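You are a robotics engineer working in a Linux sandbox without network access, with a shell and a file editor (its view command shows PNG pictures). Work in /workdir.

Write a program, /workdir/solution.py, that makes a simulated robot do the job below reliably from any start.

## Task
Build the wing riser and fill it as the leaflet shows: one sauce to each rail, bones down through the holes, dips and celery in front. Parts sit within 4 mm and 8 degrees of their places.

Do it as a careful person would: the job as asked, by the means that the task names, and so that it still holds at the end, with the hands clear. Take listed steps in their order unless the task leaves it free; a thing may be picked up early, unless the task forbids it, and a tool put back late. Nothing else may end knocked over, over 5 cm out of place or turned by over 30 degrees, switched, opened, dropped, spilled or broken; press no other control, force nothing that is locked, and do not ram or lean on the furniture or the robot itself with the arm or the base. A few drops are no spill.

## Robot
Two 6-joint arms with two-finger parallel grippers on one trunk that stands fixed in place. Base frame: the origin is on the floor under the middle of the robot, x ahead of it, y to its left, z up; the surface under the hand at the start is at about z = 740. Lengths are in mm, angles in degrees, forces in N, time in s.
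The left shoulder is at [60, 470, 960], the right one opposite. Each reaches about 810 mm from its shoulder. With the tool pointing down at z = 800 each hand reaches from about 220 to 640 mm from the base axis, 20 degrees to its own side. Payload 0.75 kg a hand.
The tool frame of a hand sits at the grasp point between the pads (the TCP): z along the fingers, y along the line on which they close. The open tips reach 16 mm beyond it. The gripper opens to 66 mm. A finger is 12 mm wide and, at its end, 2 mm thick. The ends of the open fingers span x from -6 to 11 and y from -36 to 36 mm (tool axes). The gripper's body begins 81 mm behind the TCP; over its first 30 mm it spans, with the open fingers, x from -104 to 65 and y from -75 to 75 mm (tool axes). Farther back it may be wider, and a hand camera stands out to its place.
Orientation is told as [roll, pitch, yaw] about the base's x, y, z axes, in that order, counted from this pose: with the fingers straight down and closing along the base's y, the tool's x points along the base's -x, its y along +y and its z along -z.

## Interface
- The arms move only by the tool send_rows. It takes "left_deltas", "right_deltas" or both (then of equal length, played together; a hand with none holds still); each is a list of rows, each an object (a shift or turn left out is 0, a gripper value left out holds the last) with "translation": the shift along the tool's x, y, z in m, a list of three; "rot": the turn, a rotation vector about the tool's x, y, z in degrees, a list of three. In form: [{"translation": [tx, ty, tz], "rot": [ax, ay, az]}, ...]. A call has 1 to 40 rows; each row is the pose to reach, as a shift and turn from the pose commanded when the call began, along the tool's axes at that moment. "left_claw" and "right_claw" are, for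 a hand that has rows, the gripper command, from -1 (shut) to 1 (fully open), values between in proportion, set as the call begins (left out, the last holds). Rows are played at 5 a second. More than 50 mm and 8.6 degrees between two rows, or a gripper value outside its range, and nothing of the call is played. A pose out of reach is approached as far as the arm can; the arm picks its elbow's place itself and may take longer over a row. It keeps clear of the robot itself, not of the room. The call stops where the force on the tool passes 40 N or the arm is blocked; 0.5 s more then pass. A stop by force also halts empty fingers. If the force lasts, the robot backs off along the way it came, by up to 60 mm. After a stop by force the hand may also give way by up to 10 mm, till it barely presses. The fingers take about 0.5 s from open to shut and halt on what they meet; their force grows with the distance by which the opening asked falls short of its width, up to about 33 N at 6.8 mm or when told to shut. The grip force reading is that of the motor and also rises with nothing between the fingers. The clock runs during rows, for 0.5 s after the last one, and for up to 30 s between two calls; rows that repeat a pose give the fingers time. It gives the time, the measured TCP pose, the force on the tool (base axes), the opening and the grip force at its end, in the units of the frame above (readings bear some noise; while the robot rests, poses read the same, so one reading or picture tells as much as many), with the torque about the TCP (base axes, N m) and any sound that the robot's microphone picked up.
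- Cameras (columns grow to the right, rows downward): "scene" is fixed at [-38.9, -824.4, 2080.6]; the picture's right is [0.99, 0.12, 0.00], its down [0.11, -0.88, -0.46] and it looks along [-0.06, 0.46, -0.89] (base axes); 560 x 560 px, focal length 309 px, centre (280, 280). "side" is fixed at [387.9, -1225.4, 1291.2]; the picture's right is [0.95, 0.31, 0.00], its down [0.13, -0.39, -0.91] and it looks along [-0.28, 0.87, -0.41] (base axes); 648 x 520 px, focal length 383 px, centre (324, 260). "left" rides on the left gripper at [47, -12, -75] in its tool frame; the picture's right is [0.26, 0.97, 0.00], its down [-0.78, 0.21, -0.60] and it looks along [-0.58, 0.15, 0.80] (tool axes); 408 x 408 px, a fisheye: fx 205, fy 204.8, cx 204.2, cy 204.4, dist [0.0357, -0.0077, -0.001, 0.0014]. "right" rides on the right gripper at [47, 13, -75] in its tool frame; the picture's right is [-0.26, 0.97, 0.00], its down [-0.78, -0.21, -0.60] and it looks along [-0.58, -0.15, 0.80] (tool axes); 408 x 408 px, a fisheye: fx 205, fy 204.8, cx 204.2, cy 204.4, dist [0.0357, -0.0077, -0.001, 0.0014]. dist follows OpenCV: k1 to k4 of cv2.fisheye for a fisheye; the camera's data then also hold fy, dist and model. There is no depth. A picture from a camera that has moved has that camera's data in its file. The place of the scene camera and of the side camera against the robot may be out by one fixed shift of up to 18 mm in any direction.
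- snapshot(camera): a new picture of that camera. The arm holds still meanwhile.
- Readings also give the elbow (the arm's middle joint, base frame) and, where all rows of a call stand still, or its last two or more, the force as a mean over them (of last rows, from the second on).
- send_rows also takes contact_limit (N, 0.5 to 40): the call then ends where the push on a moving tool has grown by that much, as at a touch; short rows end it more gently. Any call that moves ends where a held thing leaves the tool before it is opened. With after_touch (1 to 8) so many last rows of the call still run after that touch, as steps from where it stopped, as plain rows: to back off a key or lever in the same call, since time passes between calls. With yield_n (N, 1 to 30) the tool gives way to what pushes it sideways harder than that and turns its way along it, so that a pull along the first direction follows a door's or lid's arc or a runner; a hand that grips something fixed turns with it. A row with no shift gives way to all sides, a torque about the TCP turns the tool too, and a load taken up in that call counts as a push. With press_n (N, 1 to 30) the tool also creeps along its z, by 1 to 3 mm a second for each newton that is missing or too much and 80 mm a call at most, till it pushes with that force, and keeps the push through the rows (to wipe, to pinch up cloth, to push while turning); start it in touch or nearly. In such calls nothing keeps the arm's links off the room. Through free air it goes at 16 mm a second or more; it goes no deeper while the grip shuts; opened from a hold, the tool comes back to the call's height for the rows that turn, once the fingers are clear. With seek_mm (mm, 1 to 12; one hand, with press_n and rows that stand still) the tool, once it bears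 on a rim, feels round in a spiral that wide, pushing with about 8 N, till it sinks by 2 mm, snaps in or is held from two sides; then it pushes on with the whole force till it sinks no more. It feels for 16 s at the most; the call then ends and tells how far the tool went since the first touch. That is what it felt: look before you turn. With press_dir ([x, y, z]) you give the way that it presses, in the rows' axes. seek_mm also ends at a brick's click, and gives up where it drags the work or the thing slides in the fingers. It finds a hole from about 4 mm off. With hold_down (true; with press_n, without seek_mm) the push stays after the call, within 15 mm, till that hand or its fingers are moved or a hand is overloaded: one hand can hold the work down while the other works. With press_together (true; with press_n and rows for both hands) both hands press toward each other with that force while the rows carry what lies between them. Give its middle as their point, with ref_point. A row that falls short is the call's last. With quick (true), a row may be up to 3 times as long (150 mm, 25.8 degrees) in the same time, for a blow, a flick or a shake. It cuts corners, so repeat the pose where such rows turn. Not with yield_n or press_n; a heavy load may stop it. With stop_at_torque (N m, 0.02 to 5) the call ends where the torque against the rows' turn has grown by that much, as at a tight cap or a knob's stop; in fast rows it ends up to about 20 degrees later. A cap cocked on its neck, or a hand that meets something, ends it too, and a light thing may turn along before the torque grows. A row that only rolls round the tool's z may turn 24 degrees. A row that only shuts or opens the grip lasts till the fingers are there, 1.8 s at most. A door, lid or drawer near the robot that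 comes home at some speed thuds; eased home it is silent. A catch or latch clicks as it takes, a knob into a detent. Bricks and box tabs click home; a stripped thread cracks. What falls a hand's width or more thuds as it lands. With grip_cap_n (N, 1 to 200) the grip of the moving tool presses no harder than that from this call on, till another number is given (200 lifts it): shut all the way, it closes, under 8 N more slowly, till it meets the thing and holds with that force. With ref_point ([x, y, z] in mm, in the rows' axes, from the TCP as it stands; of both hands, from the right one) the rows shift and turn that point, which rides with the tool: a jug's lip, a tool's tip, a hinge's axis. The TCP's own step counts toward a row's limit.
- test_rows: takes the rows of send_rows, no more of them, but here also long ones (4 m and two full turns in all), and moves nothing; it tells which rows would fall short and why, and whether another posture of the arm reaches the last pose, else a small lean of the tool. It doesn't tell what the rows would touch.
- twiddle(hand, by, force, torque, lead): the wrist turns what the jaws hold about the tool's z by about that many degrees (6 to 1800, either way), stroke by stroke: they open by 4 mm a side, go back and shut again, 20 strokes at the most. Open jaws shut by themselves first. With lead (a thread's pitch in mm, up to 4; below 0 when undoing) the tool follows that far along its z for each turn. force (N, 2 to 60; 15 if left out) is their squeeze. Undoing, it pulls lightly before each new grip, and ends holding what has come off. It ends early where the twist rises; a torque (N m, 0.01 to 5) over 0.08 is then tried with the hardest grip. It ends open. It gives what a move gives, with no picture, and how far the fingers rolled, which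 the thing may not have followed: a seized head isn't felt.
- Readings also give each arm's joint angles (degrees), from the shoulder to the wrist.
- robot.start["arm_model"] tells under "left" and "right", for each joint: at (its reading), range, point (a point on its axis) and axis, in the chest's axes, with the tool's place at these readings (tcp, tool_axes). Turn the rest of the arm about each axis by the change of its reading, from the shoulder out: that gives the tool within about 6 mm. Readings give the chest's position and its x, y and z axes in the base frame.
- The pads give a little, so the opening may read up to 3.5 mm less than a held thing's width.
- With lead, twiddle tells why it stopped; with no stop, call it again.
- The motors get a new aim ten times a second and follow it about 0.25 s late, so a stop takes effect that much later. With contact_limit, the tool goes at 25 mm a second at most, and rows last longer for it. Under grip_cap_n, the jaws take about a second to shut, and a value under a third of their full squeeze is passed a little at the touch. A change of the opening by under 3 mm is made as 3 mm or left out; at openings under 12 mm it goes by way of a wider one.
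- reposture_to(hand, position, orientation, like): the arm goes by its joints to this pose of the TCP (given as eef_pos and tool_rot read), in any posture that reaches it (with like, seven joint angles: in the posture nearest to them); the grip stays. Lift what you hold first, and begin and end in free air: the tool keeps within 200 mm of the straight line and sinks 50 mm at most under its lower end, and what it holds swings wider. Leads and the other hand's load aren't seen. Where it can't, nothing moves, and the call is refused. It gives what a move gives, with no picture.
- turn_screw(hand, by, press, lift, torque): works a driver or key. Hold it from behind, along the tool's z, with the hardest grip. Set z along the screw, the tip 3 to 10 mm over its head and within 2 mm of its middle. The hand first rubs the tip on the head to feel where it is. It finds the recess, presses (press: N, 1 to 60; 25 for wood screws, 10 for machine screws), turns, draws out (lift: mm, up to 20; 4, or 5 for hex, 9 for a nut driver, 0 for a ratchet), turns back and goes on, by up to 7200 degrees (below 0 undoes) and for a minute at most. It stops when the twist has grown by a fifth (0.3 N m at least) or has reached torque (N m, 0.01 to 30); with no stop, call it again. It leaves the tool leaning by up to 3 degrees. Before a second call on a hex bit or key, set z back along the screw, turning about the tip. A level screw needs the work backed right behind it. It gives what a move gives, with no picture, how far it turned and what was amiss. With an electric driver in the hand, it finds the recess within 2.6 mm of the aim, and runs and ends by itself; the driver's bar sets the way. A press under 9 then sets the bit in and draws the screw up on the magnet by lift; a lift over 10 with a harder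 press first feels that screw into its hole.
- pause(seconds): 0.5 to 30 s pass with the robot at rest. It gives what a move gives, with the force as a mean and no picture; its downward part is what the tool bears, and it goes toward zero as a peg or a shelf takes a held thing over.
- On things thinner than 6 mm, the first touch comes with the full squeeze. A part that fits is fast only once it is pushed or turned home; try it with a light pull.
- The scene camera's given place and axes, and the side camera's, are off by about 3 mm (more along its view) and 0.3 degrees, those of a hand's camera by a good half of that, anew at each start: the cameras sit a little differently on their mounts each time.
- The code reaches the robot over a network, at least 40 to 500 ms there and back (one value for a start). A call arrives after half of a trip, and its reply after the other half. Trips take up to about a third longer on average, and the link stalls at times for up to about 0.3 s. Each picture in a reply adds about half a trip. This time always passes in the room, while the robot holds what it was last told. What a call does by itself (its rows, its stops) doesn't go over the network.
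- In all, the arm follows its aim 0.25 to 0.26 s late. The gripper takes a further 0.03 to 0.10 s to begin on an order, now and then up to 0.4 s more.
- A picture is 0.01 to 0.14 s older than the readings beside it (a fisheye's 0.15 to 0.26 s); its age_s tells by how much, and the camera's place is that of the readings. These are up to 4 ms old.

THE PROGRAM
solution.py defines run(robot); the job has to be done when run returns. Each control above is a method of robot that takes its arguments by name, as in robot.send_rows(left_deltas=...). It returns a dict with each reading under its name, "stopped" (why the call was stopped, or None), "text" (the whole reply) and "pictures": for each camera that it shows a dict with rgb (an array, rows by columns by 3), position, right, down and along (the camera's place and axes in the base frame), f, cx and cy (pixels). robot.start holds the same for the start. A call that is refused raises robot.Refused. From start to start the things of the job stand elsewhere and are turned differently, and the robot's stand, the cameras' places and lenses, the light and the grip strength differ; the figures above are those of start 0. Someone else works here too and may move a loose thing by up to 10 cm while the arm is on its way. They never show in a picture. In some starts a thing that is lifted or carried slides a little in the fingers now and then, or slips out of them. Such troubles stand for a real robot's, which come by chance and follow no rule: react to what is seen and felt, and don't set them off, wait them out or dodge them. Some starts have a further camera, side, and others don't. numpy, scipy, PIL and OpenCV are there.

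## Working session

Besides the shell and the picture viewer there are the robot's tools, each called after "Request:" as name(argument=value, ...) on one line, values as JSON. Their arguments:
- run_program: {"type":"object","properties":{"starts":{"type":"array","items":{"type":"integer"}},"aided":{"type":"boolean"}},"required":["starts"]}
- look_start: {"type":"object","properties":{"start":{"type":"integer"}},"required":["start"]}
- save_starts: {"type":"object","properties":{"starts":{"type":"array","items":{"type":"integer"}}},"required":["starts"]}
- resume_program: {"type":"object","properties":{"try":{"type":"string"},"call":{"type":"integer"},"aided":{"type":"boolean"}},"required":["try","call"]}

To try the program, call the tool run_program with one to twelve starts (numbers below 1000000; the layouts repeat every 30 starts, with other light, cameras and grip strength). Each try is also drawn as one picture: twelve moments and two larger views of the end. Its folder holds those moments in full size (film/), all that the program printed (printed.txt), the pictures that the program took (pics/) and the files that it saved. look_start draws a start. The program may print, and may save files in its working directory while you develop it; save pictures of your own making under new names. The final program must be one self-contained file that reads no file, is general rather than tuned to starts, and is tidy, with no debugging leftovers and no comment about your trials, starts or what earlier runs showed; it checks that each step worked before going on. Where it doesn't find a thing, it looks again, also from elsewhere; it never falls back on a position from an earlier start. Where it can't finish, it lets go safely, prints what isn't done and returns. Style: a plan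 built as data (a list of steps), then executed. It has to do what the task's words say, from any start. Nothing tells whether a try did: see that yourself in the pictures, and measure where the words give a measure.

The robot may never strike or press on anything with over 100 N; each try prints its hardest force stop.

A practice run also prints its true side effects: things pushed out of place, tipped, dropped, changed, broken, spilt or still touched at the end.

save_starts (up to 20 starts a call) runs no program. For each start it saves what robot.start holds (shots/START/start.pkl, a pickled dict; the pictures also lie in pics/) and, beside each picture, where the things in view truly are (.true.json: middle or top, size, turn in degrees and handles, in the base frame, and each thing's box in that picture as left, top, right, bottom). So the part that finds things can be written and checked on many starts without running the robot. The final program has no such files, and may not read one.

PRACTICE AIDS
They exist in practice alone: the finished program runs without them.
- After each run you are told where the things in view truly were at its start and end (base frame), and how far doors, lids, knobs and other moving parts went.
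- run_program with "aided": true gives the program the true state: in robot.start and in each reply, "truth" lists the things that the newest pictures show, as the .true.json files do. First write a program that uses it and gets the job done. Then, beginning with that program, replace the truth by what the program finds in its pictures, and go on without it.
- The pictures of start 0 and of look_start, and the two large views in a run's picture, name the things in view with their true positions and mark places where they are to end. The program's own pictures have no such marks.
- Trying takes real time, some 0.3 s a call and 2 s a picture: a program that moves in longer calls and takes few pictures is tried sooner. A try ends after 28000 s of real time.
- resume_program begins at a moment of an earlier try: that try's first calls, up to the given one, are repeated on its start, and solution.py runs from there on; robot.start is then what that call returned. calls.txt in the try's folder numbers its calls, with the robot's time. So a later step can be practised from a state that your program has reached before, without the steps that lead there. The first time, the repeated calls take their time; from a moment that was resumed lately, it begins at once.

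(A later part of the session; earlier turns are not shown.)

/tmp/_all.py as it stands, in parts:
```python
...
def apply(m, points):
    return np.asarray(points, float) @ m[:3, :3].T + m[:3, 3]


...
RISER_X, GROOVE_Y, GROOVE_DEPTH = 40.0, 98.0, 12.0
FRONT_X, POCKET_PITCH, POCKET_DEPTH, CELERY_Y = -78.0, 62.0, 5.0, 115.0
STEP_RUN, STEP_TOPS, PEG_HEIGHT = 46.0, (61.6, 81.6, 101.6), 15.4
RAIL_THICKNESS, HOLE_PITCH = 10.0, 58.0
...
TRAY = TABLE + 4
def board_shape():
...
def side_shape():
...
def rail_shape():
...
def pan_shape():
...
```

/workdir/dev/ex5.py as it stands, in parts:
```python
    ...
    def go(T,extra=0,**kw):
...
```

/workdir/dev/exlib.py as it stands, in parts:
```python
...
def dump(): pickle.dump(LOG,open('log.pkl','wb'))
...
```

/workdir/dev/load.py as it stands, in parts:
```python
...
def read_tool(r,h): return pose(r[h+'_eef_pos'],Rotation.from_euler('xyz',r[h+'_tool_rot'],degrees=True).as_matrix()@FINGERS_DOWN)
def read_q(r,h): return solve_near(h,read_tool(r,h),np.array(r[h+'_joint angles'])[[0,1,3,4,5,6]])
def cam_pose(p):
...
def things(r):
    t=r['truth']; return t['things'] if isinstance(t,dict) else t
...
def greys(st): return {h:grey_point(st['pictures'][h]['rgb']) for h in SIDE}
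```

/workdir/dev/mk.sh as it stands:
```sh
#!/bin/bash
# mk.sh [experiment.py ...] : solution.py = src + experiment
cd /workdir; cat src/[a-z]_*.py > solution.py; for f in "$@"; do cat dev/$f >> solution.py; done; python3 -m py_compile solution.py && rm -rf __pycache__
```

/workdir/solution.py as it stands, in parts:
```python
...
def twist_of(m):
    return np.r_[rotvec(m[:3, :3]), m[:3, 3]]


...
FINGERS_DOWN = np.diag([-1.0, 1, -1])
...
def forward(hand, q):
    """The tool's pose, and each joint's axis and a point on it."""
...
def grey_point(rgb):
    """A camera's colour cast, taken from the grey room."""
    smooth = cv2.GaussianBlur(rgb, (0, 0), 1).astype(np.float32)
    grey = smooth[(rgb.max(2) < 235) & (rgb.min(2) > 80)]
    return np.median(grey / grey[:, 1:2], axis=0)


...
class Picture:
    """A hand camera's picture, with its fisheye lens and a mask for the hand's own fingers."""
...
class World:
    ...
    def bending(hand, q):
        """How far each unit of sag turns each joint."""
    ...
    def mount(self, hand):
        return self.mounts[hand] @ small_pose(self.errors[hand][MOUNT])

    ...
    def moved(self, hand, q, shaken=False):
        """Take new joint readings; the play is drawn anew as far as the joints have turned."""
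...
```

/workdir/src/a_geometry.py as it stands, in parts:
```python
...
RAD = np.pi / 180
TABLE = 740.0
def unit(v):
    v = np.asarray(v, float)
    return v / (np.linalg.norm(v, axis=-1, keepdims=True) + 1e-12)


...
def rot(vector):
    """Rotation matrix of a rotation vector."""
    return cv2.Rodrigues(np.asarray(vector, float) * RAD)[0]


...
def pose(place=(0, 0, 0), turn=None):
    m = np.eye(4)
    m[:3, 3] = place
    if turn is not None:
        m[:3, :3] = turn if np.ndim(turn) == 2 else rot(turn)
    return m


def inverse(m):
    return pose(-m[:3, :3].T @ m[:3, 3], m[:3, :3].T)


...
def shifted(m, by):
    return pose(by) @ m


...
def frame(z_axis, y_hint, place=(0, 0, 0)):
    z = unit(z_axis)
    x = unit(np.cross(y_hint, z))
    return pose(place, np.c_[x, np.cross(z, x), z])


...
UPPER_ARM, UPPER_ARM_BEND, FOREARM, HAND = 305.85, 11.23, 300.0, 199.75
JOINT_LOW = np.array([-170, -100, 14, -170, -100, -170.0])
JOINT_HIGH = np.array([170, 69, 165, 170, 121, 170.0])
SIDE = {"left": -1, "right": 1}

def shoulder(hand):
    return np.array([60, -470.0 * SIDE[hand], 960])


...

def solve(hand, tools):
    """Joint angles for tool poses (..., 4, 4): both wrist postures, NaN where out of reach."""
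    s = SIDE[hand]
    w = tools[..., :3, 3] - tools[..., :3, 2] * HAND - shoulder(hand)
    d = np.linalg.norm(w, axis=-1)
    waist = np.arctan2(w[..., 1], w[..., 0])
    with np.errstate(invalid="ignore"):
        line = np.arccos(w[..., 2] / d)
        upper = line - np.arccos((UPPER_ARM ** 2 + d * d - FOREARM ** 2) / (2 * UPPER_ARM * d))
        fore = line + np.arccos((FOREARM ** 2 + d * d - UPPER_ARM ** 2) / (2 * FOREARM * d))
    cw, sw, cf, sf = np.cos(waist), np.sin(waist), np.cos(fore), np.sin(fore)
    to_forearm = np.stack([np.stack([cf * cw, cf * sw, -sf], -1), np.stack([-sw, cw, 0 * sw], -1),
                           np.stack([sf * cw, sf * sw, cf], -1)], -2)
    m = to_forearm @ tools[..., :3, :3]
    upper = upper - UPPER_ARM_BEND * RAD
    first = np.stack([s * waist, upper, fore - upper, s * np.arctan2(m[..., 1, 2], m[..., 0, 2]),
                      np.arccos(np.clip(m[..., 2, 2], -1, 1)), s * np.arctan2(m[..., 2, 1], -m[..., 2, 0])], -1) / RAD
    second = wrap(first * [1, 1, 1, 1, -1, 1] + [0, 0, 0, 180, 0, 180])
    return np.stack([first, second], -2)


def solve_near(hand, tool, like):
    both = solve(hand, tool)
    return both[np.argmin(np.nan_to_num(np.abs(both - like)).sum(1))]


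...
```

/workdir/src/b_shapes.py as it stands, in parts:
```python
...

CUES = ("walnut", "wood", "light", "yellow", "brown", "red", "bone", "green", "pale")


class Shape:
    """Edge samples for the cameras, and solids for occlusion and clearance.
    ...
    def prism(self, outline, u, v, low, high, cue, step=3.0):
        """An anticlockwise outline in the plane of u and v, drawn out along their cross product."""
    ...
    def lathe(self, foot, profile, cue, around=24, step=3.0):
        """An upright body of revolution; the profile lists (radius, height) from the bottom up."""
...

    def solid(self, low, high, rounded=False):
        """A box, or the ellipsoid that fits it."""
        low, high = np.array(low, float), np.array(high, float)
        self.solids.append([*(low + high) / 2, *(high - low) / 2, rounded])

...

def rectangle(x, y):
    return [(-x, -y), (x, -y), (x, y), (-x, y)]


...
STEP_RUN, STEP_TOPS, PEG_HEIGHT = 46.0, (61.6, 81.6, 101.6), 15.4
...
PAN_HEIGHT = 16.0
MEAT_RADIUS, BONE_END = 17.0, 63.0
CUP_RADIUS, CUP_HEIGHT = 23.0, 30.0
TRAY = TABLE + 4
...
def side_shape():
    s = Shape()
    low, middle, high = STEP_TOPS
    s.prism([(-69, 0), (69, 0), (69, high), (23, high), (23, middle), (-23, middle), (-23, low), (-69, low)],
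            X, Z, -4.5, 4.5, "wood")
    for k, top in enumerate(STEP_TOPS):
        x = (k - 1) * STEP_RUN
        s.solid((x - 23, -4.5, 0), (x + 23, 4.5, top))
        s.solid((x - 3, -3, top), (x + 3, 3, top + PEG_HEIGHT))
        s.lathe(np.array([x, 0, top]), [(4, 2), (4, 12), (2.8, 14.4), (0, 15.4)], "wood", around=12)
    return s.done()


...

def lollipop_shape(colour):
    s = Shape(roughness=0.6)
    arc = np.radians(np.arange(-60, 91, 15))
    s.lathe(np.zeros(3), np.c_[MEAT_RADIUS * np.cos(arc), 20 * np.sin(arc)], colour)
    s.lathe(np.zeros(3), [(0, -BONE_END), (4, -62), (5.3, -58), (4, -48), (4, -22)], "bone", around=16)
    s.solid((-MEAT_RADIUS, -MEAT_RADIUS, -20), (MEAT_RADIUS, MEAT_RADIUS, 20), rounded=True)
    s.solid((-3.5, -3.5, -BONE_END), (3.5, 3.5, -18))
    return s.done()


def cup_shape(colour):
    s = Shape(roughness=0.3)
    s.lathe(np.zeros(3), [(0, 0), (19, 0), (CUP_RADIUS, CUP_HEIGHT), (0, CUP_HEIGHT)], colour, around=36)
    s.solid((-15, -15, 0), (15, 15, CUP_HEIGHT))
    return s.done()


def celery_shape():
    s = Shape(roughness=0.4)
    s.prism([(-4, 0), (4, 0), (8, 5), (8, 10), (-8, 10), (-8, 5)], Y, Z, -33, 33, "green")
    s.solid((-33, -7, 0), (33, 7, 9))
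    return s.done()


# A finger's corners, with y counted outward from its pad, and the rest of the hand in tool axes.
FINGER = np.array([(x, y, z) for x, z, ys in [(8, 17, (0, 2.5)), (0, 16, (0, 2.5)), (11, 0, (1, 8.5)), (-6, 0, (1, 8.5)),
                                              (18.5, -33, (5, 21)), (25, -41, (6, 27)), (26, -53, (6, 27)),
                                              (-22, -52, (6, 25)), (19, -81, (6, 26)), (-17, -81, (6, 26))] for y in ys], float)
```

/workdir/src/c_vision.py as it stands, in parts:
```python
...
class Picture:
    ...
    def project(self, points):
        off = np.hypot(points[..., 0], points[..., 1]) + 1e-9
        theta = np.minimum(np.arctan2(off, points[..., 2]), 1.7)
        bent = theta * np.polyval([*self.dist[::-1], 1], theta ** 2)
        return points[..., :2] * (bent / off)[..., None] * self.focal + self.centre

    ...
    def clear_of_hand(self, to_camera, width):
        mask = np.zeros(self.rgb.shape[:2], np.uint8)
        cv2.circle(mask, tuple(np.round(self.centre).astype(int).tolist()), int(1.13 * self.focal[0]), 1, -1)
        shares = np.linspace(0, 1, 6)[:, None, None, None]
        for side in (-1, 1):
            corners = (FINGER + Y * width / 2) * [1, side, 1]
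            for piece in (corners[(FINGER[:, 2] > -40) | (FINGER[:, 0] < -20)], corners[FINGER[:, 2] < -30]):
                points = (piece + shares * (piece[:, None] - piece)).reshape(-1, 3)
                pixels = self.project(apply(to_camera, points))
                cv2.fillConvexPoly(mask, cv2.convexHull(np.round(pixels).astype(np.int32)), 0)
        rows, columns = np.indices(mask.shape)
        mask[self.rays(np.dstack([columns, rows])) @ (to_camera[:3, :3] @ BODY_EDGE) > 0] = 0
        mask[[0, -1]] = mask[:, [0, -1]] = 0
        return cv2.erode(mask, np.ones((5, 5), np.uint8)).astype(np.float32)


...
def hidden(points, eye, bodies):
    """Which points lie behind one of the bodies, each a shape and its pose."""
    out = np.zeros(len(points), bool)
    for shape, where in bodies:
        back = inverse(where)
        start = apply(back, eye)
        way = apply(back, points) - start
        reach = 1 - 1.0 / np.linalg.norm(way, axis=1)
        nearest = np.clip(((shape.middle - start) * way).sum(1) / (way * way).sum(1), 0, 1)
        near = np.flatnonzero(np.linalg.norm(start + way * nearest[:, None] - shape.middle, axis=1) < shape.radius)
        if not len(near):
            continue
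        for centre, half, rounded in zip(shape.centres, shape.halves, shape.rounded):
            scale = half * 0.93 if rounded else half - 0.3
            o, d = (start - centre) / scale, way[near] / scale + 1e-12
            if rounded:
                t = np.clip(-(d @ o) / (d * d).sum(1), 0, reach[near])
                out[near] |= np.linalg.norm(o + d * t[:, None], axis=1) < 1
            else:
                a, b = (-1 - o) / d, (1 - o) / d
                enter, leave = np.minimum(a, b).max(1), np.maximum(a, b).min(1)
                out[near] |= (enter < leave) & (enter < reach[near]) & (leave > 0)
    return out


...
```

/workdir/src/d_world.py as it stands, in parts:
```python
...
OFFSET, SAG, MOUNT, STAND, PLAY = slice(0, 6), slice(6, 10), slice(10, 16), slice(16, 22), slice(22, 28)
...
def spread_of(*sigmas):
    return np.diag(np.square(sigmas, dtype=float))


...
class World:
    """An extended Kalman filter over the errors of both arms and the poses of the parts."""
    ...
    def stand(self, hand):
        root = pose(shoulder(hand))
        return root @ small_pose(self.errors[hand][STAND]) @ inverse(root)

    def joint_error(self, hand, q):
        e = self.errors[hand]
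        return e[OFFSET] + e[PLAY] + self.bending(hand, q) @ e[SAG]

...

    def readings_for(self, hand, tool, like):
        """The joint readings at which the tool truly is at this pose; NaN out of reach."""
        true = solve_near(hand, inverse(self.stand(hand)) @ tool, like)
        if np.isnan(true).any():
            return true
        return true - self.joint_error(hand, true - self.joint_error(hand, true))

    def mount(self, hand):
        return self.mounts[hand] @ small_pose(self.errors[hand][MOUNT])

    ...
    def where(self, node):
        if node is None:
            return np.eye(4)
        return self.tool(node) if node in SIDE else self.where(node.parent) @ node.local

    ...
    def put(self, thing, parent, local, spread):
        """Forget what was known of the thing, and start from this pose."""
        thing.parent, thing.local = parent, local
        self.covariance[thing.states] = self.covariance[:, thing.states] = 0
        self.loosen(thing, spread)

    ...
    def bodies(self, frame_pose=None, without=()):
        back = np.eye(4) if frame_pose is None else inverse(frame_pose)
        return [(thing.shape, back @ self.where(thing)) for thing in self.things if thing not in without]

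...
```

View /tmp/v.png

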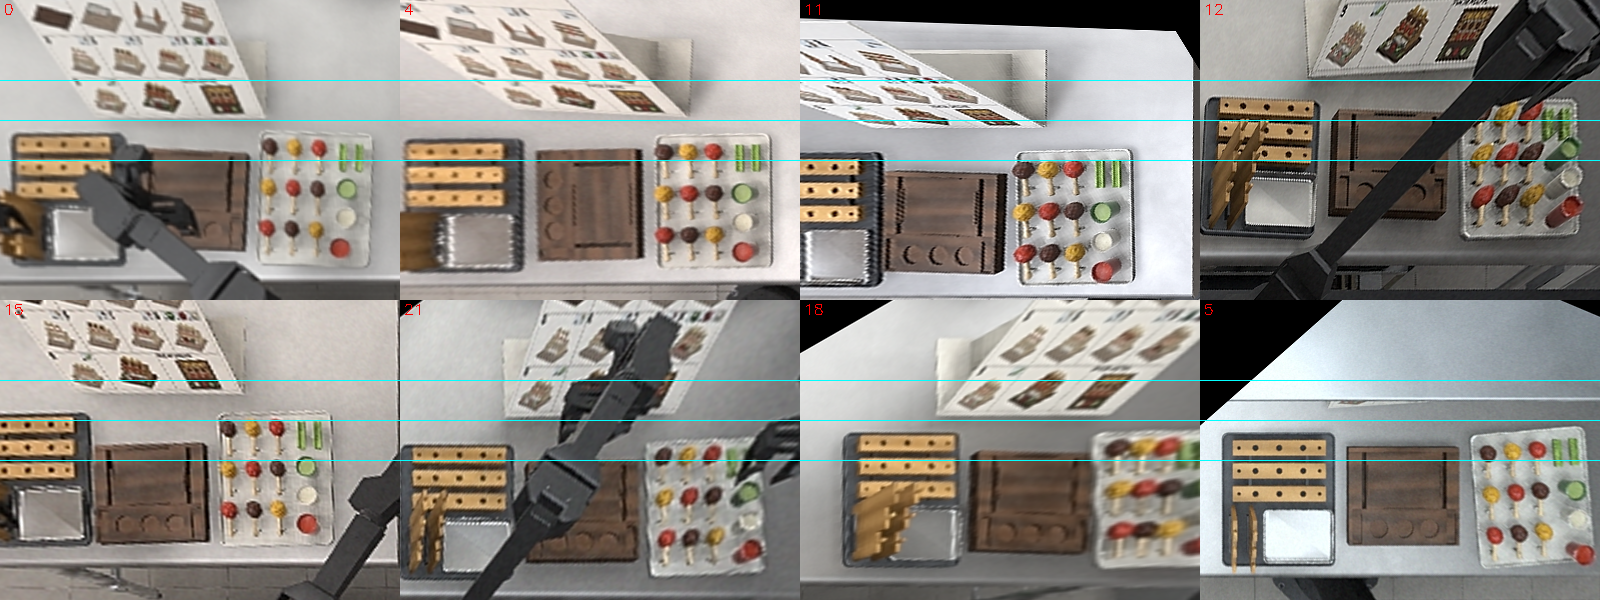

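```bash
cd /workdir; python3 - <<'E'
import pickle
st=pickle.load(open('shots/0/start.pkl','rb'))
m=st['arm_model']['right']; print([(j.get('range')) for j in m['joints']] if 'joints' in m else m)
s=open('src/b_shapes.py').read()
a=s.index("    def solid(self"); b=s.index("def rectangle")
s=s[:a]+'''    def solid(self, low, high, form=BOX):
        """A box, or the ball or upright drum that fits it."""
        low, high = np.array(low, float), np.array(high, float)
        self.solids.append([*(low + high) / 2, *np.abs(high - low) / 2, form])

    def done(self):
        table, solids = np.array(self.samples).reshape(-1, 11), np.array(self.solids)
        self.points, self.first, self.second = table[:, :3], table[:, 3:6], table[:, 6:9]
        self.cue, self.rim = table[:, 9].astype(int), table[:, 10] > 0
        self.centres, self.halves, self.forms = solids[:, :3], solids[:, 3:6], solids[:, 6]
        self.cloud = self.points[np.unique(np.round(self.points / 5), axis=0, return_index=True)[1]]
        self.low, self.high = (self.centres - self.halves).min(0), (self.centres + self.halves).max(0)
        self.middle, self.radius = (self.low + self.high) / 2, np.linalg.norm(self.high - self.low) / 2
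        return self

    def distance(self, points):
        """How far each point lies outside the solids."""
        nearest = np.full(len(points), np.inf)
        for centre, half, form in zip(self.centres, self.halves, self.forms):
            d = np.abs(points - centre)
            if form == BALL:
                gap = np.linalg.norm(d, axis=1) * (1 - 1 / (np.linalg.norm(d / half, axis=1) + 1e-9))
            else:
                d = d - half if form == BOX else np.c_[np.hypot(d[:, 0], d[:, 1]), d[:, 2]] - half[1:]
                gap = np.linalg.norm(np.maximum(d, 0), axis=1) + np.minimum(d.max(1), 0)
            nearest = np.minimum(nearest, gap)
        return nearest


'''+s[b:]
s=s.replace('"green", "pale")\n','"green", "pale")\nBOX, BALL, DRUM = range(3)\n')
s=s.replace("MEAT_RADIUS, BONE_END = 17.0, 63.0\nCUP_RADIUS, CUP_HEIGHT = 23.0, 30.0","MEAT_RADIUS, MEAT_SEAT, BONE_END = 17.3, 20.7, 64.3\nCUP_RADIUS, CUP_HEIGHT = 24.4, 31.0")
a=s.index("def lollipop_shape")
s=s[:a]+'''def lollipop_shape(colour):
    s = Shape(roughness=0.6)
    s.lathe(np.zeros(3), [(5, -23), (10, -18.5), (13.5, -13.5), (16, -8), (MEAT_RADIUS, 0), (16.4, 6.5), (14, 11.5),
                          (9.5, 16.3), (4.5, 18.4), (0, 18.8)], colour)
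    s.lathe(np.zeros(3), [(0, -BONE_END), (4.3, -63.7), (5.3, -60), (5.1, -56), (4.2, -51), (4.3, -25)], "bone", around=16)
    s.solid((-MEAT_RADIUS, -MEAT_RADIUS, -22), (MEAT_RADIUS, MEAT_RADIUS, 20), BALL)
    s.solid((-4.6, -4.6, -BONE_END), (4.6, 4.6, -18), DRUM)
    return s.done()


def cup_shape(colour):
    s = Shape(roughness=0.3)
    s.lathe(np.zeros(3), [(0, 0), (21, 0), (CUP_RADIUS, CUP_HEIGHT), (0, CUP_HEIGHT)], colour, around=36)
    s.solid((-23.5, -23.5, 0), (23.5, 23.5, CUP_HEIGHT), DRUM)
    return s.done()


def celery_shape():
    s = Shape(roughness=0.4)
    s.prism([(-4.5, 0), (4.5, 0), (9, 5), (9, 10), (-9, 10), (-9, 5)], Y, Z, -33, 33, "green")
    s.solid((-33, -8.5, 0), (33, 8.5, 9.5))
    return s.done()


# The hand in tool axes: sections of a finger (z, then x from and to, then y outward from the pad), and its boxes.
FINGER = np.array([(17, 0, 8, 0, 2.5), (0, -6, 11, 1, 8.5), (-33, -16, 18.5, 5, 21), (-41, -19, 25, 6, 27),
                   (-53, -22, 26, 6, 27), (-81, -17, 19, 6, 27)])
HAND_BOXES = [((-27, -76, -102), (27, 76, -68)), ((25, -26, -98), (68, 26, -74)),
              ((-106, -23, -128), (-25, 23, -80)), ((-38, -38, -235), (38, 38, -102))]
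OPEN = 66.0


def finger_section(z):
    return [np.interp(-z, -FINGER[:, 0], column) for column in FINGER[:, 1:].T]


def box_surface(low, high, step):
    lines = [np.linspace(a, b, int(np.ceil((b - a) / step)) + 1) for a, b in zip(low, high)]
    points = np.stack(np.meshgrid(*lines), -1).reshape(-1, 3)
    return points[((points == low) | (points == high)).any(1)]


def finger_surface(depths, step):
    return np.vstack([box_surface((x0, y0, z), (x1, y1, z), step) for z in depths for x0, x1, y0, y1 in [finger_section(z)]])


FINGER_POINTS = np.vstack([finger_surface(np.arange(17, -20, -4), 5), finger_surface(np.arange(-25, -70, -8), 11)])
BODY_POINTS = np.vstack([box_surface(*box, step) for box, step in zip(HAND_BOXES, (11, 12, 12, 19))])


def hand_points(opening):
    finger = FINGER_POINTS + Y * opening / 2
    return np.vstack([finger, finger * [1, -1, 1], BODY_POINTS])


def hand_shape(opening):
    s = Shape()
    for box in HAND_BOXES:
        s.solid(*box)
    for side, (near, far) in itertools.product((-1, 1), [(17, 5), (5, -10), (-10, -25), (-25, -38), (-38, -68)]):
        x0, x1, y0, y1 = finger_section((near + 2 * far) / 3)
        s.solid((x0, side * (y0 + opening / 2), far), (x1, side * (y1 + opening / 2), near))
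    return s.done()


'''
s=s.replace("s.solid((x - 3, -3, top), (x + 3, 3, top + PEG_HEIGHT))","s.solid((x - 4, -4, top), (x + 4, 4, top + PEG_HEIGHT), DRUM)")
open('src/b_shapes.py','w').write(s)
s=open('src/c_vision.py').read()
a=s.index("        shares = np.linspace"); b=s.index("        rows, columns")
s=s[:a]+'''        for side, depths in itertools.product((-1, 1), [(17, 0, -16, -33), (-33, -41, -53, -81)]):
            finger = (finger_surface(depths, 8) + Y * width / 2) * [1, side, 1]
            pixels = np.round(self.project(apply(to_camera, finger))).astype(np.int32)
            cv2.fillConvexPoly(mask, cv2.convexHull(pixels), 0)
'''+s[b:]
s=s.replace("for centre, half, rounded in zip(shape.centres, shape.halves, shape.rounded):\n            scale = half * 0.93 if rounded else half - 0.3","for centre, half, form in zip(shape.centres, shape.halves, shape.forms):\n            scale = half * {BALL: 0.9, DRUM: [0.72, 0.72, 0.95], BOX: 1}[form] - 0.3")
s=s.replace("half * {BALL: 0.9, DRUM: [0.72, 0.72, 0.95], BOX: 1}[form] - 0.3","half * {BALL: 0.92, DRUM: [0.7, 0.7, 1], BOX: 1}[form] - 0.3").replace("            if rounded:\n","            if form == BALL:\n")
open('src/c_vision.py','w').write(s)
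E
cd dev; python3 -c "
from load import *
print(FINGER_POINTS.shape,BODY_POINTS.shape)"
```

```text
{'at': [51.64, 15.02, 0.0, 78.48, 0.0, 87.8, 51.28], 'range': [[-175.0, 175.0], [-104.0, 70.0], [0.0, 0.0], [2.0, 178.0], [-175.0, 175.0], [-105.0, 126.0], [-175.0, 175.0]], 'point': [[60.0, -470.0, -48.1], [60.0, -470.0, 0.0], [60.0, -470.0, 0.0], [143.9, -363.9, 274.3], [267.8, -207.4, 262.1], [329.8, -129.1, 256.0], [328.3, -131.0, 151.3]], 'axis': [[0.0, 0.0, 1.0], [-0.7842, 0.6206, 0.0], [0.0, 0.0, 0.0], [-0.7842, 0.6206, 0.0], [0.6194, 0.7827, -0.0611], [-0.7842, 0.6206, 0.0], [-0.0142, -0.0179, -0.9997]], 'slides': [False, False, False, False, False, False, False], 'tcp': [327.0, -132.7, 56.3], 'tool_axes': [[-0.9999, -0.0055, 0.0135], [-0.0057, 0.9998, -0.0178], [-0.0134, -0.0178, -0.9998]]}
(251, 3) (664, 3)
```

```bash
cd /workdir; python3 - <<'E'
s=open('src/a_geometry.py').read()
a=s.index("def solve(hand")
s=s[:a]+'''def solve(hand, tools):
    """Joint angles for tool poses (..., 4, 4), with the wrist bent forward; NaN where out of reach."""
    s = SIDE[hand]
    w = tools[..., :3, 3] - tools[..., :3, 2] * HAND - shoulder(hand)
    d = np.linalg.norm(w, axis=-1)
    waist = np.arctan2(w[..., 1], w[..., 0])
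    with np.errstate(invalid="ignore"):
        line = np.arccos(w[..., 2] / d)
        upper = line - np.arccos((UPPER_ARM ** 2 + d * d - FOREARM ** 2) / (2 * UPPER_ARM * d))
        fore = line + np.arccos((FOREARM ** 2 + d * d - UPPER_ARM ** 2) / (2 * FOREARM * d))
    cw, sw, cf, sf = np.cos(waist), np.sin(waist), np.cos(fore), np.sin(fore)
    to_forearm = np.stack([np.stack([cf * cw, cf * sw, -sf], -1), np.stack([-sw, cw, 0 * sw], -1),
                           np.stack([sf * cw, sf * sw, cf], -1)], -2)
    m = to_forearm @ tools[..., :3, :3]
    upper = upper - UPPER_ARM_BEND * RAD
    return np.stack([s * waist, upper, fore - upper, s * np.arctan2(m[..., 1, 2], m[..., 0, 2]),
                     np.arccos(np.clip(m[..., 2, 2], -1, 1)), s * np.arctan2(m[..., 2, 1], -m[..., 2, 0])], -1) / RAD


'''
s=s.replace("JOINT_LOW = np.array([-170, -100, 14, -170, -100, -170.0])\nJOINT_HIGH = np.array([170, 69, 165, 170, 121, 170.0])\n","")
open('src/a_geometry.py','w').write(s)
s=open('src/d_world.py').read()
a=s.index("    def readings_for"); b=s.index("    def mount")
s=s[:a]+'''    def readings_for(self, hand, tool):
        """The joint readings at which the tool truly is at this pose; NaN out of reach."""
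        true = solve(hand, inverse(self.stand(hand)) @ tool)
        if np.isnan(true).any():
            return true
        return true - self.joint_error(hand, true - self.joint_error(hand, true))

'''+s[b:]
open('src/d_world.py','w').write(s)
s=open('dev/load.py').read()
s=s.replace("solve_near(h,read_tool(r,h),np.array(r[h+'_joint angles'])[[0,1,3,4,5,6]])","solve(h,read_tool(r,h))")
open('dev/load.py','w').write(s)
E
cat > src/e_kinds.py <<'E'
# ---------------------------------------------------------------- how each kind of part is handled

Grip = namedtuple("Grip", "pose width cost")


def grips(point, closing, width, leans, cost=0.0, down=-Z, depth=6.0, lean_cost=0.3):
    """Grips that close along one line and lean about it; the point lies `depth` beyond the TCP."""
    for lean, flip in itertools.product(leans, (1, -1)):
        along = rot(unit(closing) * lean) @ down
        yield Grip(frame(along, flip * np.asarray(closing), np.asarray(point) - depth * along), width,
                   cost + lean_cost * (lean / 60) ** 2)


def pan_grips():
    for y in (-30, -15, 0, 15, 30):
        yield from grips((-62.5, y, 8), X, 3, range(-60, 61, 10), cost=(y / 40) ** 2, depth=11)


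def side_grips():
    spots = [(x, STEP_TOPS[int((x + 69) // STEP_RUN)] - 20) for x in (-54, -36, -10, 10, 36, 54)]
    for x, z in spots + [(-50, 25), (50, 30), (50, 55)]:
        yield from grips((x, 0, z), Y, 9, range(-180, 180, 12), cost=((x - 8) / 90) ** 2, lean_cost=0.05)


def rail_grips():
    for y, slant in itertools.product(range(-75, 76, 25), (0, 16, -16, 26, -26)):
        closing = rot(Y * slant) @ X
        yield from grips((0, y, 5), closing, 36 + abs(slant) / 15, range(-70, 71, 10), down=rot(Y * slant) @ -Z,
                         cost=(y / 80) ** 2 + (slant != 0) * (1.5 + (abs(slant) - 16) / 10), depth=8)


def lollipop_grips():
    yield from grips((0, 0, 0), Y, 2 * MEAT_RADIUS, range(30, 131, 6), lean_cost=0)
    yield from grips((0, 0, -50), Y, 9, range(60, 151, 10), cost=0.2, depth=10, lean_cost=0)


def cup_grips():
    yield from grips((0, 0, 24), Y, 2 * CUP_RADIUS, range(0, 71, 7), lean_cost=0.6, depth=4)


def celery_grips():
    for x in (-22, -11, 0, 11, 22):
        yield from grips((x, 0, 7), Y, 18, range(-96, 97, 12), cost=(x / 35) ** 2, depth=12)


# turns: how many turns about z leave it the same; squeeze: grip force; gap: room beside it for each open finger;
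# lift: how far it rises to come free; entry: how far over its place it is lined up; drop: how far over it it is let go.
Kind = namedtuple("Kind", "shape grips turns squeeze gap lift entry drop")
KINDS = {
    "pan": Kind(pan_shape, list(pan_grips()), 2, 40, 9, 30, 12, 0),
    "side": Kind(side_shape, list(side_grips()), 1, 40, 8, 25, GROOVE_DEPTH + 4, 0),
    "rail": Kind(rail_shape, list(rail_grips()), 2, 40, 5, 25, PEG_HEIGHT + 4, 0),
    "lollipop": Kind(lollipop_shape, list(lollipop_grips()), 36, 6, 6, 35, BONE_END - MEAT_SEAT + 5, 0),
    "cup": Kind(cup_shape, list(cup_grips()), 36, 10, 6, 25, POCKET_DEPTH + 5, 0),
    "celery": Kind(celery_shape, list(celery_grips()), 2, 6, 5, 25, POCKET_DEPTH + 6, POCKET_DEPTH),
}


def symmetries(kind):
    count = KINDS[kind].turns
    return np.array([pose(turn=Z * 360 * k / count) for k in range(count)])


def opening_for(kind, width):
    return min(OPEN, width + 2 * KINDS[kind].gap)


E
cat > src/f_planner.py <<'E'
# ---------------------------------------------------------------- reach and clearance

BACK_OFF = 45.0


def pressure(value, easy, limit):
    """0 up to the easy value, rising to 1 at the limit, infinite beyond it."""
    share = (value - easy) / (limit - easy)
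    return np.where(share <= 1, np.maximum(share, 0) ** 2, np.inf)


def strain(world, hand, tools):
    """How hard the arm finds these tool poses."""
    true = solve(hand, inverse(world.stand(hand)) @ tools)
    q = true - world.errors[hand][OFFSET]
    return (pressure(q[..., 1], 60, 68.5) + pressure(np.minimum(q, true)[..., 2], 45, 25) + pressure(q[..., 2], 140, 160)
            + pressure(np.minimum(q, true)[..., 4], 28, 10) + pressure(q[..., 4], 105, 120)
            + pressure(np.abs(q[..., 3]), 120, 165) + pressure(np.abs(q[..., 5]), 140, 165))


class Scene:
    """What a hand has to keep clear of: bodies, the counter with its trays, and the leaflet behind them."""

    def __init__(self, bodies, back):
        self.bodies = [(shape, inverse(where), apply(where, shape.middle)) for shape, where in bodies]
        self.back = back

    def clearance(self, points, enough=20.0):
        least = min(enough, points[:, 2].min() - TRAY, (self.back + 0.2 * (points[:, 2] - TABLE) - points[:, 0]).min())
        low, high = points.min(0), points.max(0)
        for shape, back, middle in self.bodies:
            if np.linalg.norm(middle - np.clip(middle, low, high)) < shape.radius + least:
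                local = apply(back, points)
                room = max(least, 0)
                near = local[((local > shape.low - room) & (local < shape.high + room)).all(1)]
                if len(near):
                    least = min(least, shape.distance(near).min())
        return least

    def crowding(self, tools, opening):
        """The cost of having the hand at all of these poses; its body needs more room than its fingers."""
        points = hand_points(opening)
        body = points[:, 2] < -35
        fingers = self.clearance(np.vstack([apply(tool, points[~body]) for tool in tools]), 5)
        if fingers < 0.5:
            return np.inf
        rest = self.clearance(np.vstack([apply(tool, points[body]) for tool in tools]), 14)
        return float(pressure(fingers, 5, 0.5) + 2 * pressure(rest, 14, 4))


def backed(tool, by=BACK_OFF):
    return tool @ pose(-Z * by)


class Site:
    """The ways for a hand to hold a part at one pose, and to rise from there with it.

    Reach is judged for all ways at once, clearance only for those that come into question.
    """

    def __init__(self, world, hand, thing, where, rise, scene, choice=None):
        self.hand, self.kind, self.rise = hand, thing.kind, rise
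        self.grips = choice or KINDS[thing.kind].grips
        self.poses = where @ symmetries(thing.kind)
        self.tools = self.poses[:, None] @ np.array([grip.pose for grip in self.grips])
        self.costs = np.maximum.reduce([strain(world, hand, tools) for tools in
                                        (self.tools, pose(Z * rise) @ self.tools, backed(self.tools))])
        self.checked = np.zeros(self.costs.shape, bool)
        self.scene, self.own = scene, Scene([(thing.shape, where)], np.inf)

    def settle(self, g):
        """Check the most promising way for grip g; tells whether it had been checked already."""
        turn = self.costs[:, g].argmin()
        if self.checked[turn, g]:
            return True
        self.checked[turn, g] = True
        tool, width = self.tools[turn, g], self.grips[g].width
        opening = opening_for(self.kind, width)
        poses = [tool, backed(tool, BACK_OFF / 2), backed(tool)]
        if self.own.clearance(np.vstack([apply(t, hand_points(opening)) for t in poses]), 5) < 0.5:
            self.costs[turn, g] = np.inf
        else:
            self.costs[turn, g] += self.scene.crowding(poses + [shifted(tool, Z * self.rise)], opening)
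        return False

    def best(self, g):
        """The part's pose and the tool's for grip g."""
        turn = self.costs[:, g].argmin()
        return self.poses[turn], self.tools[turn, g]

    def totals(self):
        return self.costs.min(0) + [grip.cost / 2 for grip in self.grips]


def choose_grip(*sites):
    """The cost and the index of the best grip that serves all these sites."""
    while True:
        totals = sum(site.totals() for site in sites)
        g = totals.argmin()
        if np.isinf(totals[g]) or all(site.settle(g) for site in sites):
            return totals[g], g


E
cd dev; cat > lay.py <<'E'
from load import *
import json
COL={'lemon':'yellow','barbecue':'brown','buffalo':'red'}
def truth_world(T,W=None):
    W=W or World({h:np.eye(4) for h in SIDE},{h:np.array([0,0,90,0,70,0.]) for h in SIDE})
    def add(kind,shape,P,colour=None):
        t=W.add(kind,shape,colour); W.put(t,None,P,spread_of(.3,.3,1,1.5,1.5,.5)); return t
    for t in T:
        n=t['name']; c=np.array(t['centre']); R=rot(Z*(t['yaw']+90))
        if 'board' in n: add('board',board_shape(),pose([*c[:2],760],R))
        elif 'pan' in n: add('pan',pan_shape(),pose([*c[:2],744],R))
        elif 'side' in n: add('side',side_shape(),pose([*c[:2],744],R))
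        elif 'rail' in n: add('rail',rail_shape(),pose([*c[:2],752],R))
        else: col=COL[n.split()[0]]; add('lollipop',lollipop_shape(col),pose(c,R@rot(Y*85))@pose(Z*23),col)
    Lp=[t for t in T if 'lolli' in t['name']]; F=pose([*np.mean([t['centre'][:2] for t in Lp],0),744],Z*(np.mean([t['yaw'] for t in Lp])+90))
    for x,col in ((-120,'red'),(-50,'pale'),(20,'green')): add('cup',cup_shape(col),F@pose((x,-135,0)),col)
    for y in (-117,-157): add('celery',celery_shape(),F@pose((106,y,0)))
    return W
def layout(s): return truth_world(json.load(open(f'/workdir/shots/{s}/pics/000_scene.true.json'))['things'])
def goals():
    G=[('pan',None,pose((RISER_X,0,0)))]
    G+=[('side',None,pose((RISER_X,y,-GROOVE_DEPTH))) for y in (-GROOVE_Y,GROOVE_Y)]
    G+=[('rail',None,pose((RISER_X+(k-1)*STEP_RUN,0,STEP_TOPS[k]-GROOVE_DEPTH))) for k in (2,1,0)]
    G+=[('lollipop',c,pose((RISER_X+(k-1)*STEP_RUN,y*HOLE_PITCH,STEP_TOPS[k]-GROOVE_DEPTH+10+MEAT_SEAT))) for k,c in ((2,'yellow'),(1,'brown'),(0,'red')) for y in (0,1,-1)]
    G+=[('cup',c,pose((FRONT_X,y*POCKET_PITCH,-POCKET_DEPTH))) for y,c in ((1,'pale'),(0,'red'),(-1,'green'))]
    G+=[('celery',None,pose((FRONT_X,y*CELERY_Y,-POCKET_DEPTH))) for y in (1,-1)]
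    return G
E
cat > t12.py <<'E'
from lay import *
import time
for s in map(int,sys.argv[1:]):
    W=layout(s); B=W.things[0] if W.things[0].kind=='board' else None; back=max(t.local[0,3] for t in W.things if t.kind=='rail')+70
    t0=time.time(); line=[]
    for kind,col,G in goals():
        K=KINDS[kind]; res=[]; C=[t for t in W.things if t.kind==kind and t.colour==col and not t.placed]
        for t in C:
            sc=Scene(W.bodies(without=[t]),back)
            P={h:Site(W,h,t,t.local,K.lift,sc) for h in SIDE}; Q={h:Site(W,h,t,shifted(B.local@G,Z*K.drop),K.entry-K.drop,sc) for h in SIDE}
            for h in SIDE:
                c,g=choose_grip(P[h],Q[h]); res.append((c,h[0].upper(),t,g))
            for h in SIDE:
                for k in SIDE: res.append((10+choose_grip(P[h])[0]+choose_grip(Q[k])[0],h[0]+k[0],t,0))
        c,h,t,g=min(res,key=lambda r:r[0]); t.placed=True; t.local=B.local@G
        line.append('%s%s'%(h,'%.0f'%(c%10) if c<99 else 'XX'))
    print('%2d'%s,' '.join('%-4s'%l+(' |' if i in(0,2,5,8,11,14,17) else '') for i,l in enumerate(line)),'%.0fs'%(time.time()-t0),flush=True)
E
(python3 t12.py 0 4 10 11 12 13 14 > /tmp/a.txt &  python3 t12.py 15 16 17 21 22 23 28 > /tmp/b.txt; wait); cat /tmp/a.txt /tmp/b.txt
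```

```text
 0 L1   | lr0  L0   | L2   ll2  ll2  | R0   rl0  R0   | R0   R1   R3   | R0   R0   R2   | R0   R0   R0   | rl1  R1   12s
 4 L1   | L0   lr1  | L3   ll2  ll2  | R0   R0   R0   | R3   rl0  rl0  | rl0  rl0  rl0  | rl0  rl0  rl0  | LXX  rl1  19s
10 L1   | lr0  L0   | L2   ll2  ll2  | R0   rl0  R0   | R0   R1   R2   | R0   R0   R0   | R0   R0   R0   | rl1  R1   11s
11 L1   | L0   L0   | L0   ll2  ll2  | R0   rl0  R2   | R0   rl0  rl0  | R0   rl0  rl0  | R1   R0   R0   | rl1  R1   14s
12 L1   | lr0  L0   | ll1  ll2  LXX  | rl0  rl0  rr0  | R0   rl0  rl0  | R0   rl0  rl0  | R1   R0   R0   | rl1  R1   6s
13 L1   | lr0  L0   | L3   lr2  LXX  | R0   R1   rr0  | R0   R0   rr0  | R0   R0   rr0  | R0   R0   R0   | rl1  R1   10s
14 L1   | lr0  L0   | L1   lr2  lr3  | R0   R0   R1   | R0   R0   rr0  | R0   R0   rr0  | R0   R0   R0   | rl1  R1   12s
15 L1   | L1   L0   | L0   ll2  LXX  | rl0  rl0  rl0  | R2   rl0  rl1  | R1   rl0  rl0  | rl0  R0   R0   | rl1  R1   8s
16 L1   | L1   L0   | L1   ll2  LXX  | rl0  rl0  rl0  | rl0  rl0  rl1  | R1   rl0  rl0  | rl0  R0   R0   | rl1  R1   8s
17 L1   | lr0  L0   | L4   ll2  LXX  | rl0  rl0  rr0  | R0   rl0  rl0  | R0   rl0  rl0  | R1   R0   R0   | rl1  R1   7s
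21 L1   | lr0  L0   | L0   ll2  ll2  | R0   rl0  R0   | R0   R4   R4   | R0   R1   rl0  | R0   R0   R0   | rl1  R1   16s
22 L1   | lr0  L0   | lr0  lr2  ll3  | R0   R0   R2   | R0   R0   R3   | R0   R0   rr0  | R0   R0   R0   | rl1  R1   10s
23 L1   | lr0  L0   | lr0  lr2  lr3  | R0   R0   R2   | R0   R0   R1   | R0   R0   rr0  | R0   R0   R0   | rl1  R1   10s
28 L1   | lr0  L0   | L2   ll2  lr2  | R0   rl0  rr0  | R0   R0   R4   | R0   R0   rr0  | R0   R0   R0   | rl1  R1   10s
```

```bash
cd /workdir/dev; sed -i 's/GROOVE_DEPTH))) for k in (2,1,0)/GROOVE_DEPTH))) for k in (0,1,2)/' lay.py; cat > t13.py <<'E'
from lay import *
import time
for s in map(int,sys.argv[1:]):
    W=layout(s); B=W.things[0]; back=max(t.local[0,3] for t in W.things if t.kind=='rail')+70
    GG=goals(); 
    for kind,col,G in GG[:3]:
        t=[t for t in W.things if t.kind==kind and not t.placed][0]; t.placed=True; t.local=B.local@G
    R=sorted([t for t in W.things if t.kind=='rail'],key=lambda t:t.local[0,3]); home=[t.local for t in R]; K=KINDS['rail']; line=[]
    for order in itertools.permutations(range(3)):
        for t,p in zip(R,home): t.local=p
        o=[]
        for i,(kind,col,G) in zip(order,GG[3:6]):
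            t=R[i]; sc=Scene(W.bodies(without=[t]),back)
            P=Site(W,'left',t,t.local,K.lift,sc); Q={h:Site(W,h,t,B.local@G,K.entry,sc) for h in SIDE}
            c,g=choose_grip(P,Q['left']); c2=min(choose_grip(P)[0]/2+choose_grip(Q[h])[0]/2 for h in SIDE) if c>99 else 0
            o.append('%.1f'%c if c<99 else 'h' if c2<99 else 'X'); t.local=B.local@G
        line.append('%s:%-12s'%(''.join(map(str,order)),','.join(o)))
    print('%2d'%s,' '.join(line),flush=True)
E
(python3 t13.py 0 4 10 11 12 13 14 1 > /tmp/a.txt &  python3 t13.py 15 16 17 22 23 28 25 29 > /tmp/b.txt; wait); cat /tmp/a.txt /tmp/b.txt
```

```text
 0 012:0.1,0.6,3.8  021:0.1,1.4,2.0  102:0.1,0.5,3.8  120:0.1,1.4,2.0  201:0.5,0.6,2.0  210:0.5,0.6,2.0 
 4 012:0.1,0.6,h    021:0.1,2.3,2.8  102:0.1,0.6,h    120:0.1,2.2,2.8  201:0.5,0.6,2.8  210:0.5,0.6,2.8 
10 012:0.1,0.6,3.5  021:0.1,1.6,1.8  102:0.1,0.5,3.5  120:0.1,1.6,1.8  201:0.5,0.6,1.8  210:0.5,0.6,1.8 
11 012:0.0,0.0,0.3  021:0.0,0.1,0.0  102:0.0,0.0,0.3  120:0.0,0.1,0.0  201:0.1,0.0,0.0  210:0.1,0.0,0.0 
12 012:0.1,h,X      021:0.1,X,h      102:0.2,h,X      120:0.2,X,h      201:X,h,h        210:X,h,h       
13 012:0.2,1.4,X    021:0.2,X,3.4    102:0.2,1.2,X    120:0.2,X,2.5    201:X,1.3,3.4    210:X,1.4,2.5   
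14 012:0.1,0.6,3.5  021:0.1,1.8,1.0  102:0.1,0.5,3.5  120:0.1,1.8,1.0  201:0.8,0.6,1.0  210:0.8,0.6,1.0 
 1 012:0.2,1.5,h    021:0.2,3.5,2.7  102:0.2,1.5,h    120:0.2,3.4,2.7  201:1.1,1.5,2.7  210:1.1,1.5,2.7 
15 012:0.0,0.0,X    021:0.0,X,0.8    102:0.0,0.0,X    120:0.0,X,0.3    201:X,0.0,0.8    210:X,0.0,0.3   
16 012:0.0,0.2,X    021:0.0,X,1.5    102:0.0,0.1,X    120:0.0,X,0.7    201:X,0.1,1.5    210:X,0.2,0.7   
17 012:0.1,0.9,X    021:0.1,X,h      102:0.1,0.6,X    120:0.1,X,3.4    201:X,0.7,h      210:X,0.9,3.4   
22 012:1.0,h,h      021:1.0,h,h      102:1.0,h,h      120:1.0,h,h      201:1.9,h,h      210:1.9,h,h     
23 012:0.3,h,h      021:0.3,h,h      102:0.3,h,h      120:0.3,h,h      201:1.2,h,h      210:1.2,h,h     
28 012:0.1,0.6,4.1  021:0.1,2.3,2.0  102:0.1,0.6,4.1  120:0.1,2.2,2.0  201:0.6,0.6,2.0  210:0.6,0.6,2.0 
25 012:0.0,0.2,X    021:0.0,X,1.7    102:0.0,0.2,X    120:0.0,X,1.2    201:X,0.2,1.7    210:X,0.2,1.2   
29 012:0.1,0.8,X    021:0.1,X,h      102:0.1,0.6,X    120:0.1,X,2.4    201:X,0.6,h      210:X,0.8,2.4   
```

```bash
cd /workdir
cat > src/g_rig.py <<'E'
# ---------------------------------------------------------------- driving the arms

COMMAND_LOW = np.array([-174, -100, 15, -174, 4, -174.0])
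COMMAND_HIGH = np.array([174, 69.5, 170, 174, 125, 174.0])
SERVO_SAG = np.array([1.2, 0.5, 0.55, 0.4])
SERVO_FRICTION = np.array([0.22, 0.75, 0.45, 0.2, 0.15, 0.3])
LEVERS = np.array([12, 12, 8, 3.5, 3.5, 1])


class Trouble(Exception):
    """A step has not worked out."""


def read_tool(reply, hand):
    turn = Rotation.from_euler("xyz", reply[hand + "_tool_rot"], degrees=True).as_matrix()
    return pose(reply[hand + "_eef_pos"], turn @ FINGERS_DOWN)


def read_camera(data):
    u, _, v = np.linalg.svd(np.c_[data["right"], data["down"], data["along"]])
    return pose(data["position"], u @ v)


def subdivide(hand, start, goals, pace):
    """Joint angles from the start through the goals, so that the tool goes `pace` mm a row at most."""
    rows = [start]
    for goal in goals:
        for count in itertools.count(1):
            line = np.linspace(rows[-1], goal, count + 1)
            tools = [forward(hand, q)[0] for q in line]
            steps = np.array([twist_of(inverse(a) @ b) for a, b in zip(tools, tools[1:])])
            if (np.linalg.norm(steps[:, :3], axis=1).max() < 7.5 and np.linalg.norm(steps[:, 3:], axis=1).max() < pace
                    and np.abs(line[1] - line[0]).max() < 9):
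                break
        rows += list(line[1:])
    return rows[1:]


class Rig:
    """Sends joint paths to the robot, making up for sag and friction, and feeds its readings to the filter."""

    def __init__(self, robot):
        self.robot, self.reply = robot, robot.start
        pictures = robot.start["pictures"]
        self.world = World({hand: inverse(read_tool(self.reply, hand)) @ read_camera(pictures[hand]) for hand in SIDE},
                           {hand: solve(hand, read_tool(self.reply, hand)) for hand in SIDE})
        self.greys = {hand: grey_point(pictures[hand]["rgb"]) for hand in SIDE}
        self.command, self.way = {}, {hand: np.zeros(6) for hand in SIDE}
        self.bias = {hand: np.zeros((2, 6)) for hand in SIDE}
        for hand in SIDE:
            self.anchor(hand)

    def note(self, reply):
        self.reply = reply
        for hand in SIDE:
            q = solve(hand, read_tool(reply, hand))
            if np.isnan(q).any() or np.abs(q - np.delete(reply[hand + "_joint angles"], 2)).max() > 3:
                q = np.delete(reply[hand + "_joint angles"], 2)
            if np.abs(q - self.world.joints[hand]).max() > 0:
                self.world.moved(hand, q)

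    def width(self, hand):
        return self.reply[hand + "_gripper_width"]

    def lag(self, hand, q, way):
        """How far the joints come to rest from their command after turning this way."""
        learnt = np.where(way > 0, self.bias[hand][1], self.bias[hand][0])
        return World.bending(hand, q) @ SERVO_SAG - way * SERVO_FRICTION + learnt

    def anchor(self, hand):
        """Give the arm a command that is known, and that leaves it where it is."""
        q = self.world.joints[hand]
        self.way[hand] = np.zeros(6)
        self.command[hand] = np.clip(q - self.lag(hand, q, self.way[hand]), COMMAND_LOW, COMMAND_HIGH)
        tool = forward(hand, self.command[hand])[0]
        turn = Rotation.from_matrix(tool[:3, :3] @ FINGERS_DOWN).as_euler("xyz", degrees=True)
        try:
            self.note(self.robot.reposture_to(hand=hand, position=tool[:3, 3].tolist(), orientation=turn.tolist(),
                                              like=np.insert(self.command[hand], 2, 0).tolist()))
        except self.robot.Refused:
            pass

    def send(self, hand, commands, **options):
        for first in range(0, len(commands), 40):
            rows = commands[first:first + 40]
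            back = inverse(forward(hand, self.command[hand])[0])
            twists = [twist_of(back @ forward(hand, q)[0]) for q in rows]
            deltas = [{"translation": (t[3:] / 1000).tolist(), "rot": t[:3].tolist()} for t in twists]
            self.note(self.robot.send_rows(**{hand + "_deltas": deltas}, **options))
            self.command[hand] = rows[-1]
            if self.reply["stopped"]:
                why = self.reply["stopped"]
                self.anchor(hand)
                raise Trouble(f"the {hand} arm was stopped: {why}")

    def follow(self, hand, goals, pace=40.0, free=True):
        """Go through these joint readings; moves through free air also teach the lag."""
        start = last = self.world.joints[hand]
        way, lag, commands = self.way[hand], start - self.command[hand], []
        for goal in goals:
            turning = np.abs(goal - last) * LEVERS > 0.25
            new_way = np.where(turning, np.sign(goal - last), way)
            usual = self.lag(hand, goal, new_way)
            onward = (new_way == way) & (np.abs(goal - last) < 1)
            lag = np.where(turning, np.where(onward, (lag + usual) / 2, usual), lag)
            if np.abs(new_way - way).max() > 0 and np.abs(goal - last) @ LEVERS > 25:
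                commands.append(last + (goal - last) * 0.02 - self.lag(hand, last, new_way))
            commands.append(goal - lag)
            way, last = new_way, goal
        rows = subdivide(hand, self.command[hand], np.clip(commands, COMMAND_LOW, COMMAND_HIGH), pace)
        self.send(hand, rows + rows[-1:])
        self.way[hand], q = way, self.world.joints[hand]
        if free:
            miss = (q - self.command[hand] - self.lag(hand, q, way)) * (np.abs(last - start) > 0.15)
            self.bias[hand][(way > 0).astype(int), np.arange(6)] += 0.25 * np.clip(miss, -1, 1)

    def picture(self, hand):
        data = self.robot.snapshot(camera=hand)["pictures"][hand]
        return Picture(data, self.greys[hand], self.world.mount(hand), self.width(hand))


E
cat > dev/ex6.py <<'E'
import pickle
def run(robot):
    rig=Rig(robot); W=rig.world; rng=np.random.default_rng(1); LOG=[]
    home=np.array([0,0,90,0,70,0.])
    for h in SIDE: rig.follow(h,[home])
    for h in SIDE:
        n=0
        while n<9:
            p=np.array([rng.uniform(420,600),-SIDE[h]*rng.uniform(-60,200),rng.uniform(870,900)])
            z=rot(np.cross(-Z,unit((p-shoulder(h))*[1,1,0]))*rng.uniform(10,55))@-Z
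            T=frame(z,rot(Z*rng.uniform(-60,60))@Y,p)
            if not strain(W,h,T)<1: continue
            n+=1; out=[]
            for name,goal,reps in (('far',shifted(T,Z*25),2),('hover',T,5),('down',shifted(T,-Z*6),1),('down',shifted(T,-Z*12),1),('down',shifted(T,-Z*18),1)):
                for k in range(reps):
                    c0,q0,w0=rig.command[h].copy(),W.joints[h].copy(),rig.way[h].copy()
                    g=W.readings_for(h,goal); rig.follow(h,[g],pace=40 if name=='far' else 25)
                    e=W.tool(h)[:3,3]-goal[:3,3]; out.append(e); LOG.append((h,name,k,c0,q0,w0,g,rig.command[h].copy(),W.joints[h].copy(),e,rig.reply[h+'_ft_force']))
        rig.follow(h,[home])
    print(rig.bias)
    pickle.dump(LOG,open('log.pkl','wb'))
E
dev/mk.sh ex6.py
```

```text
(no output)
```

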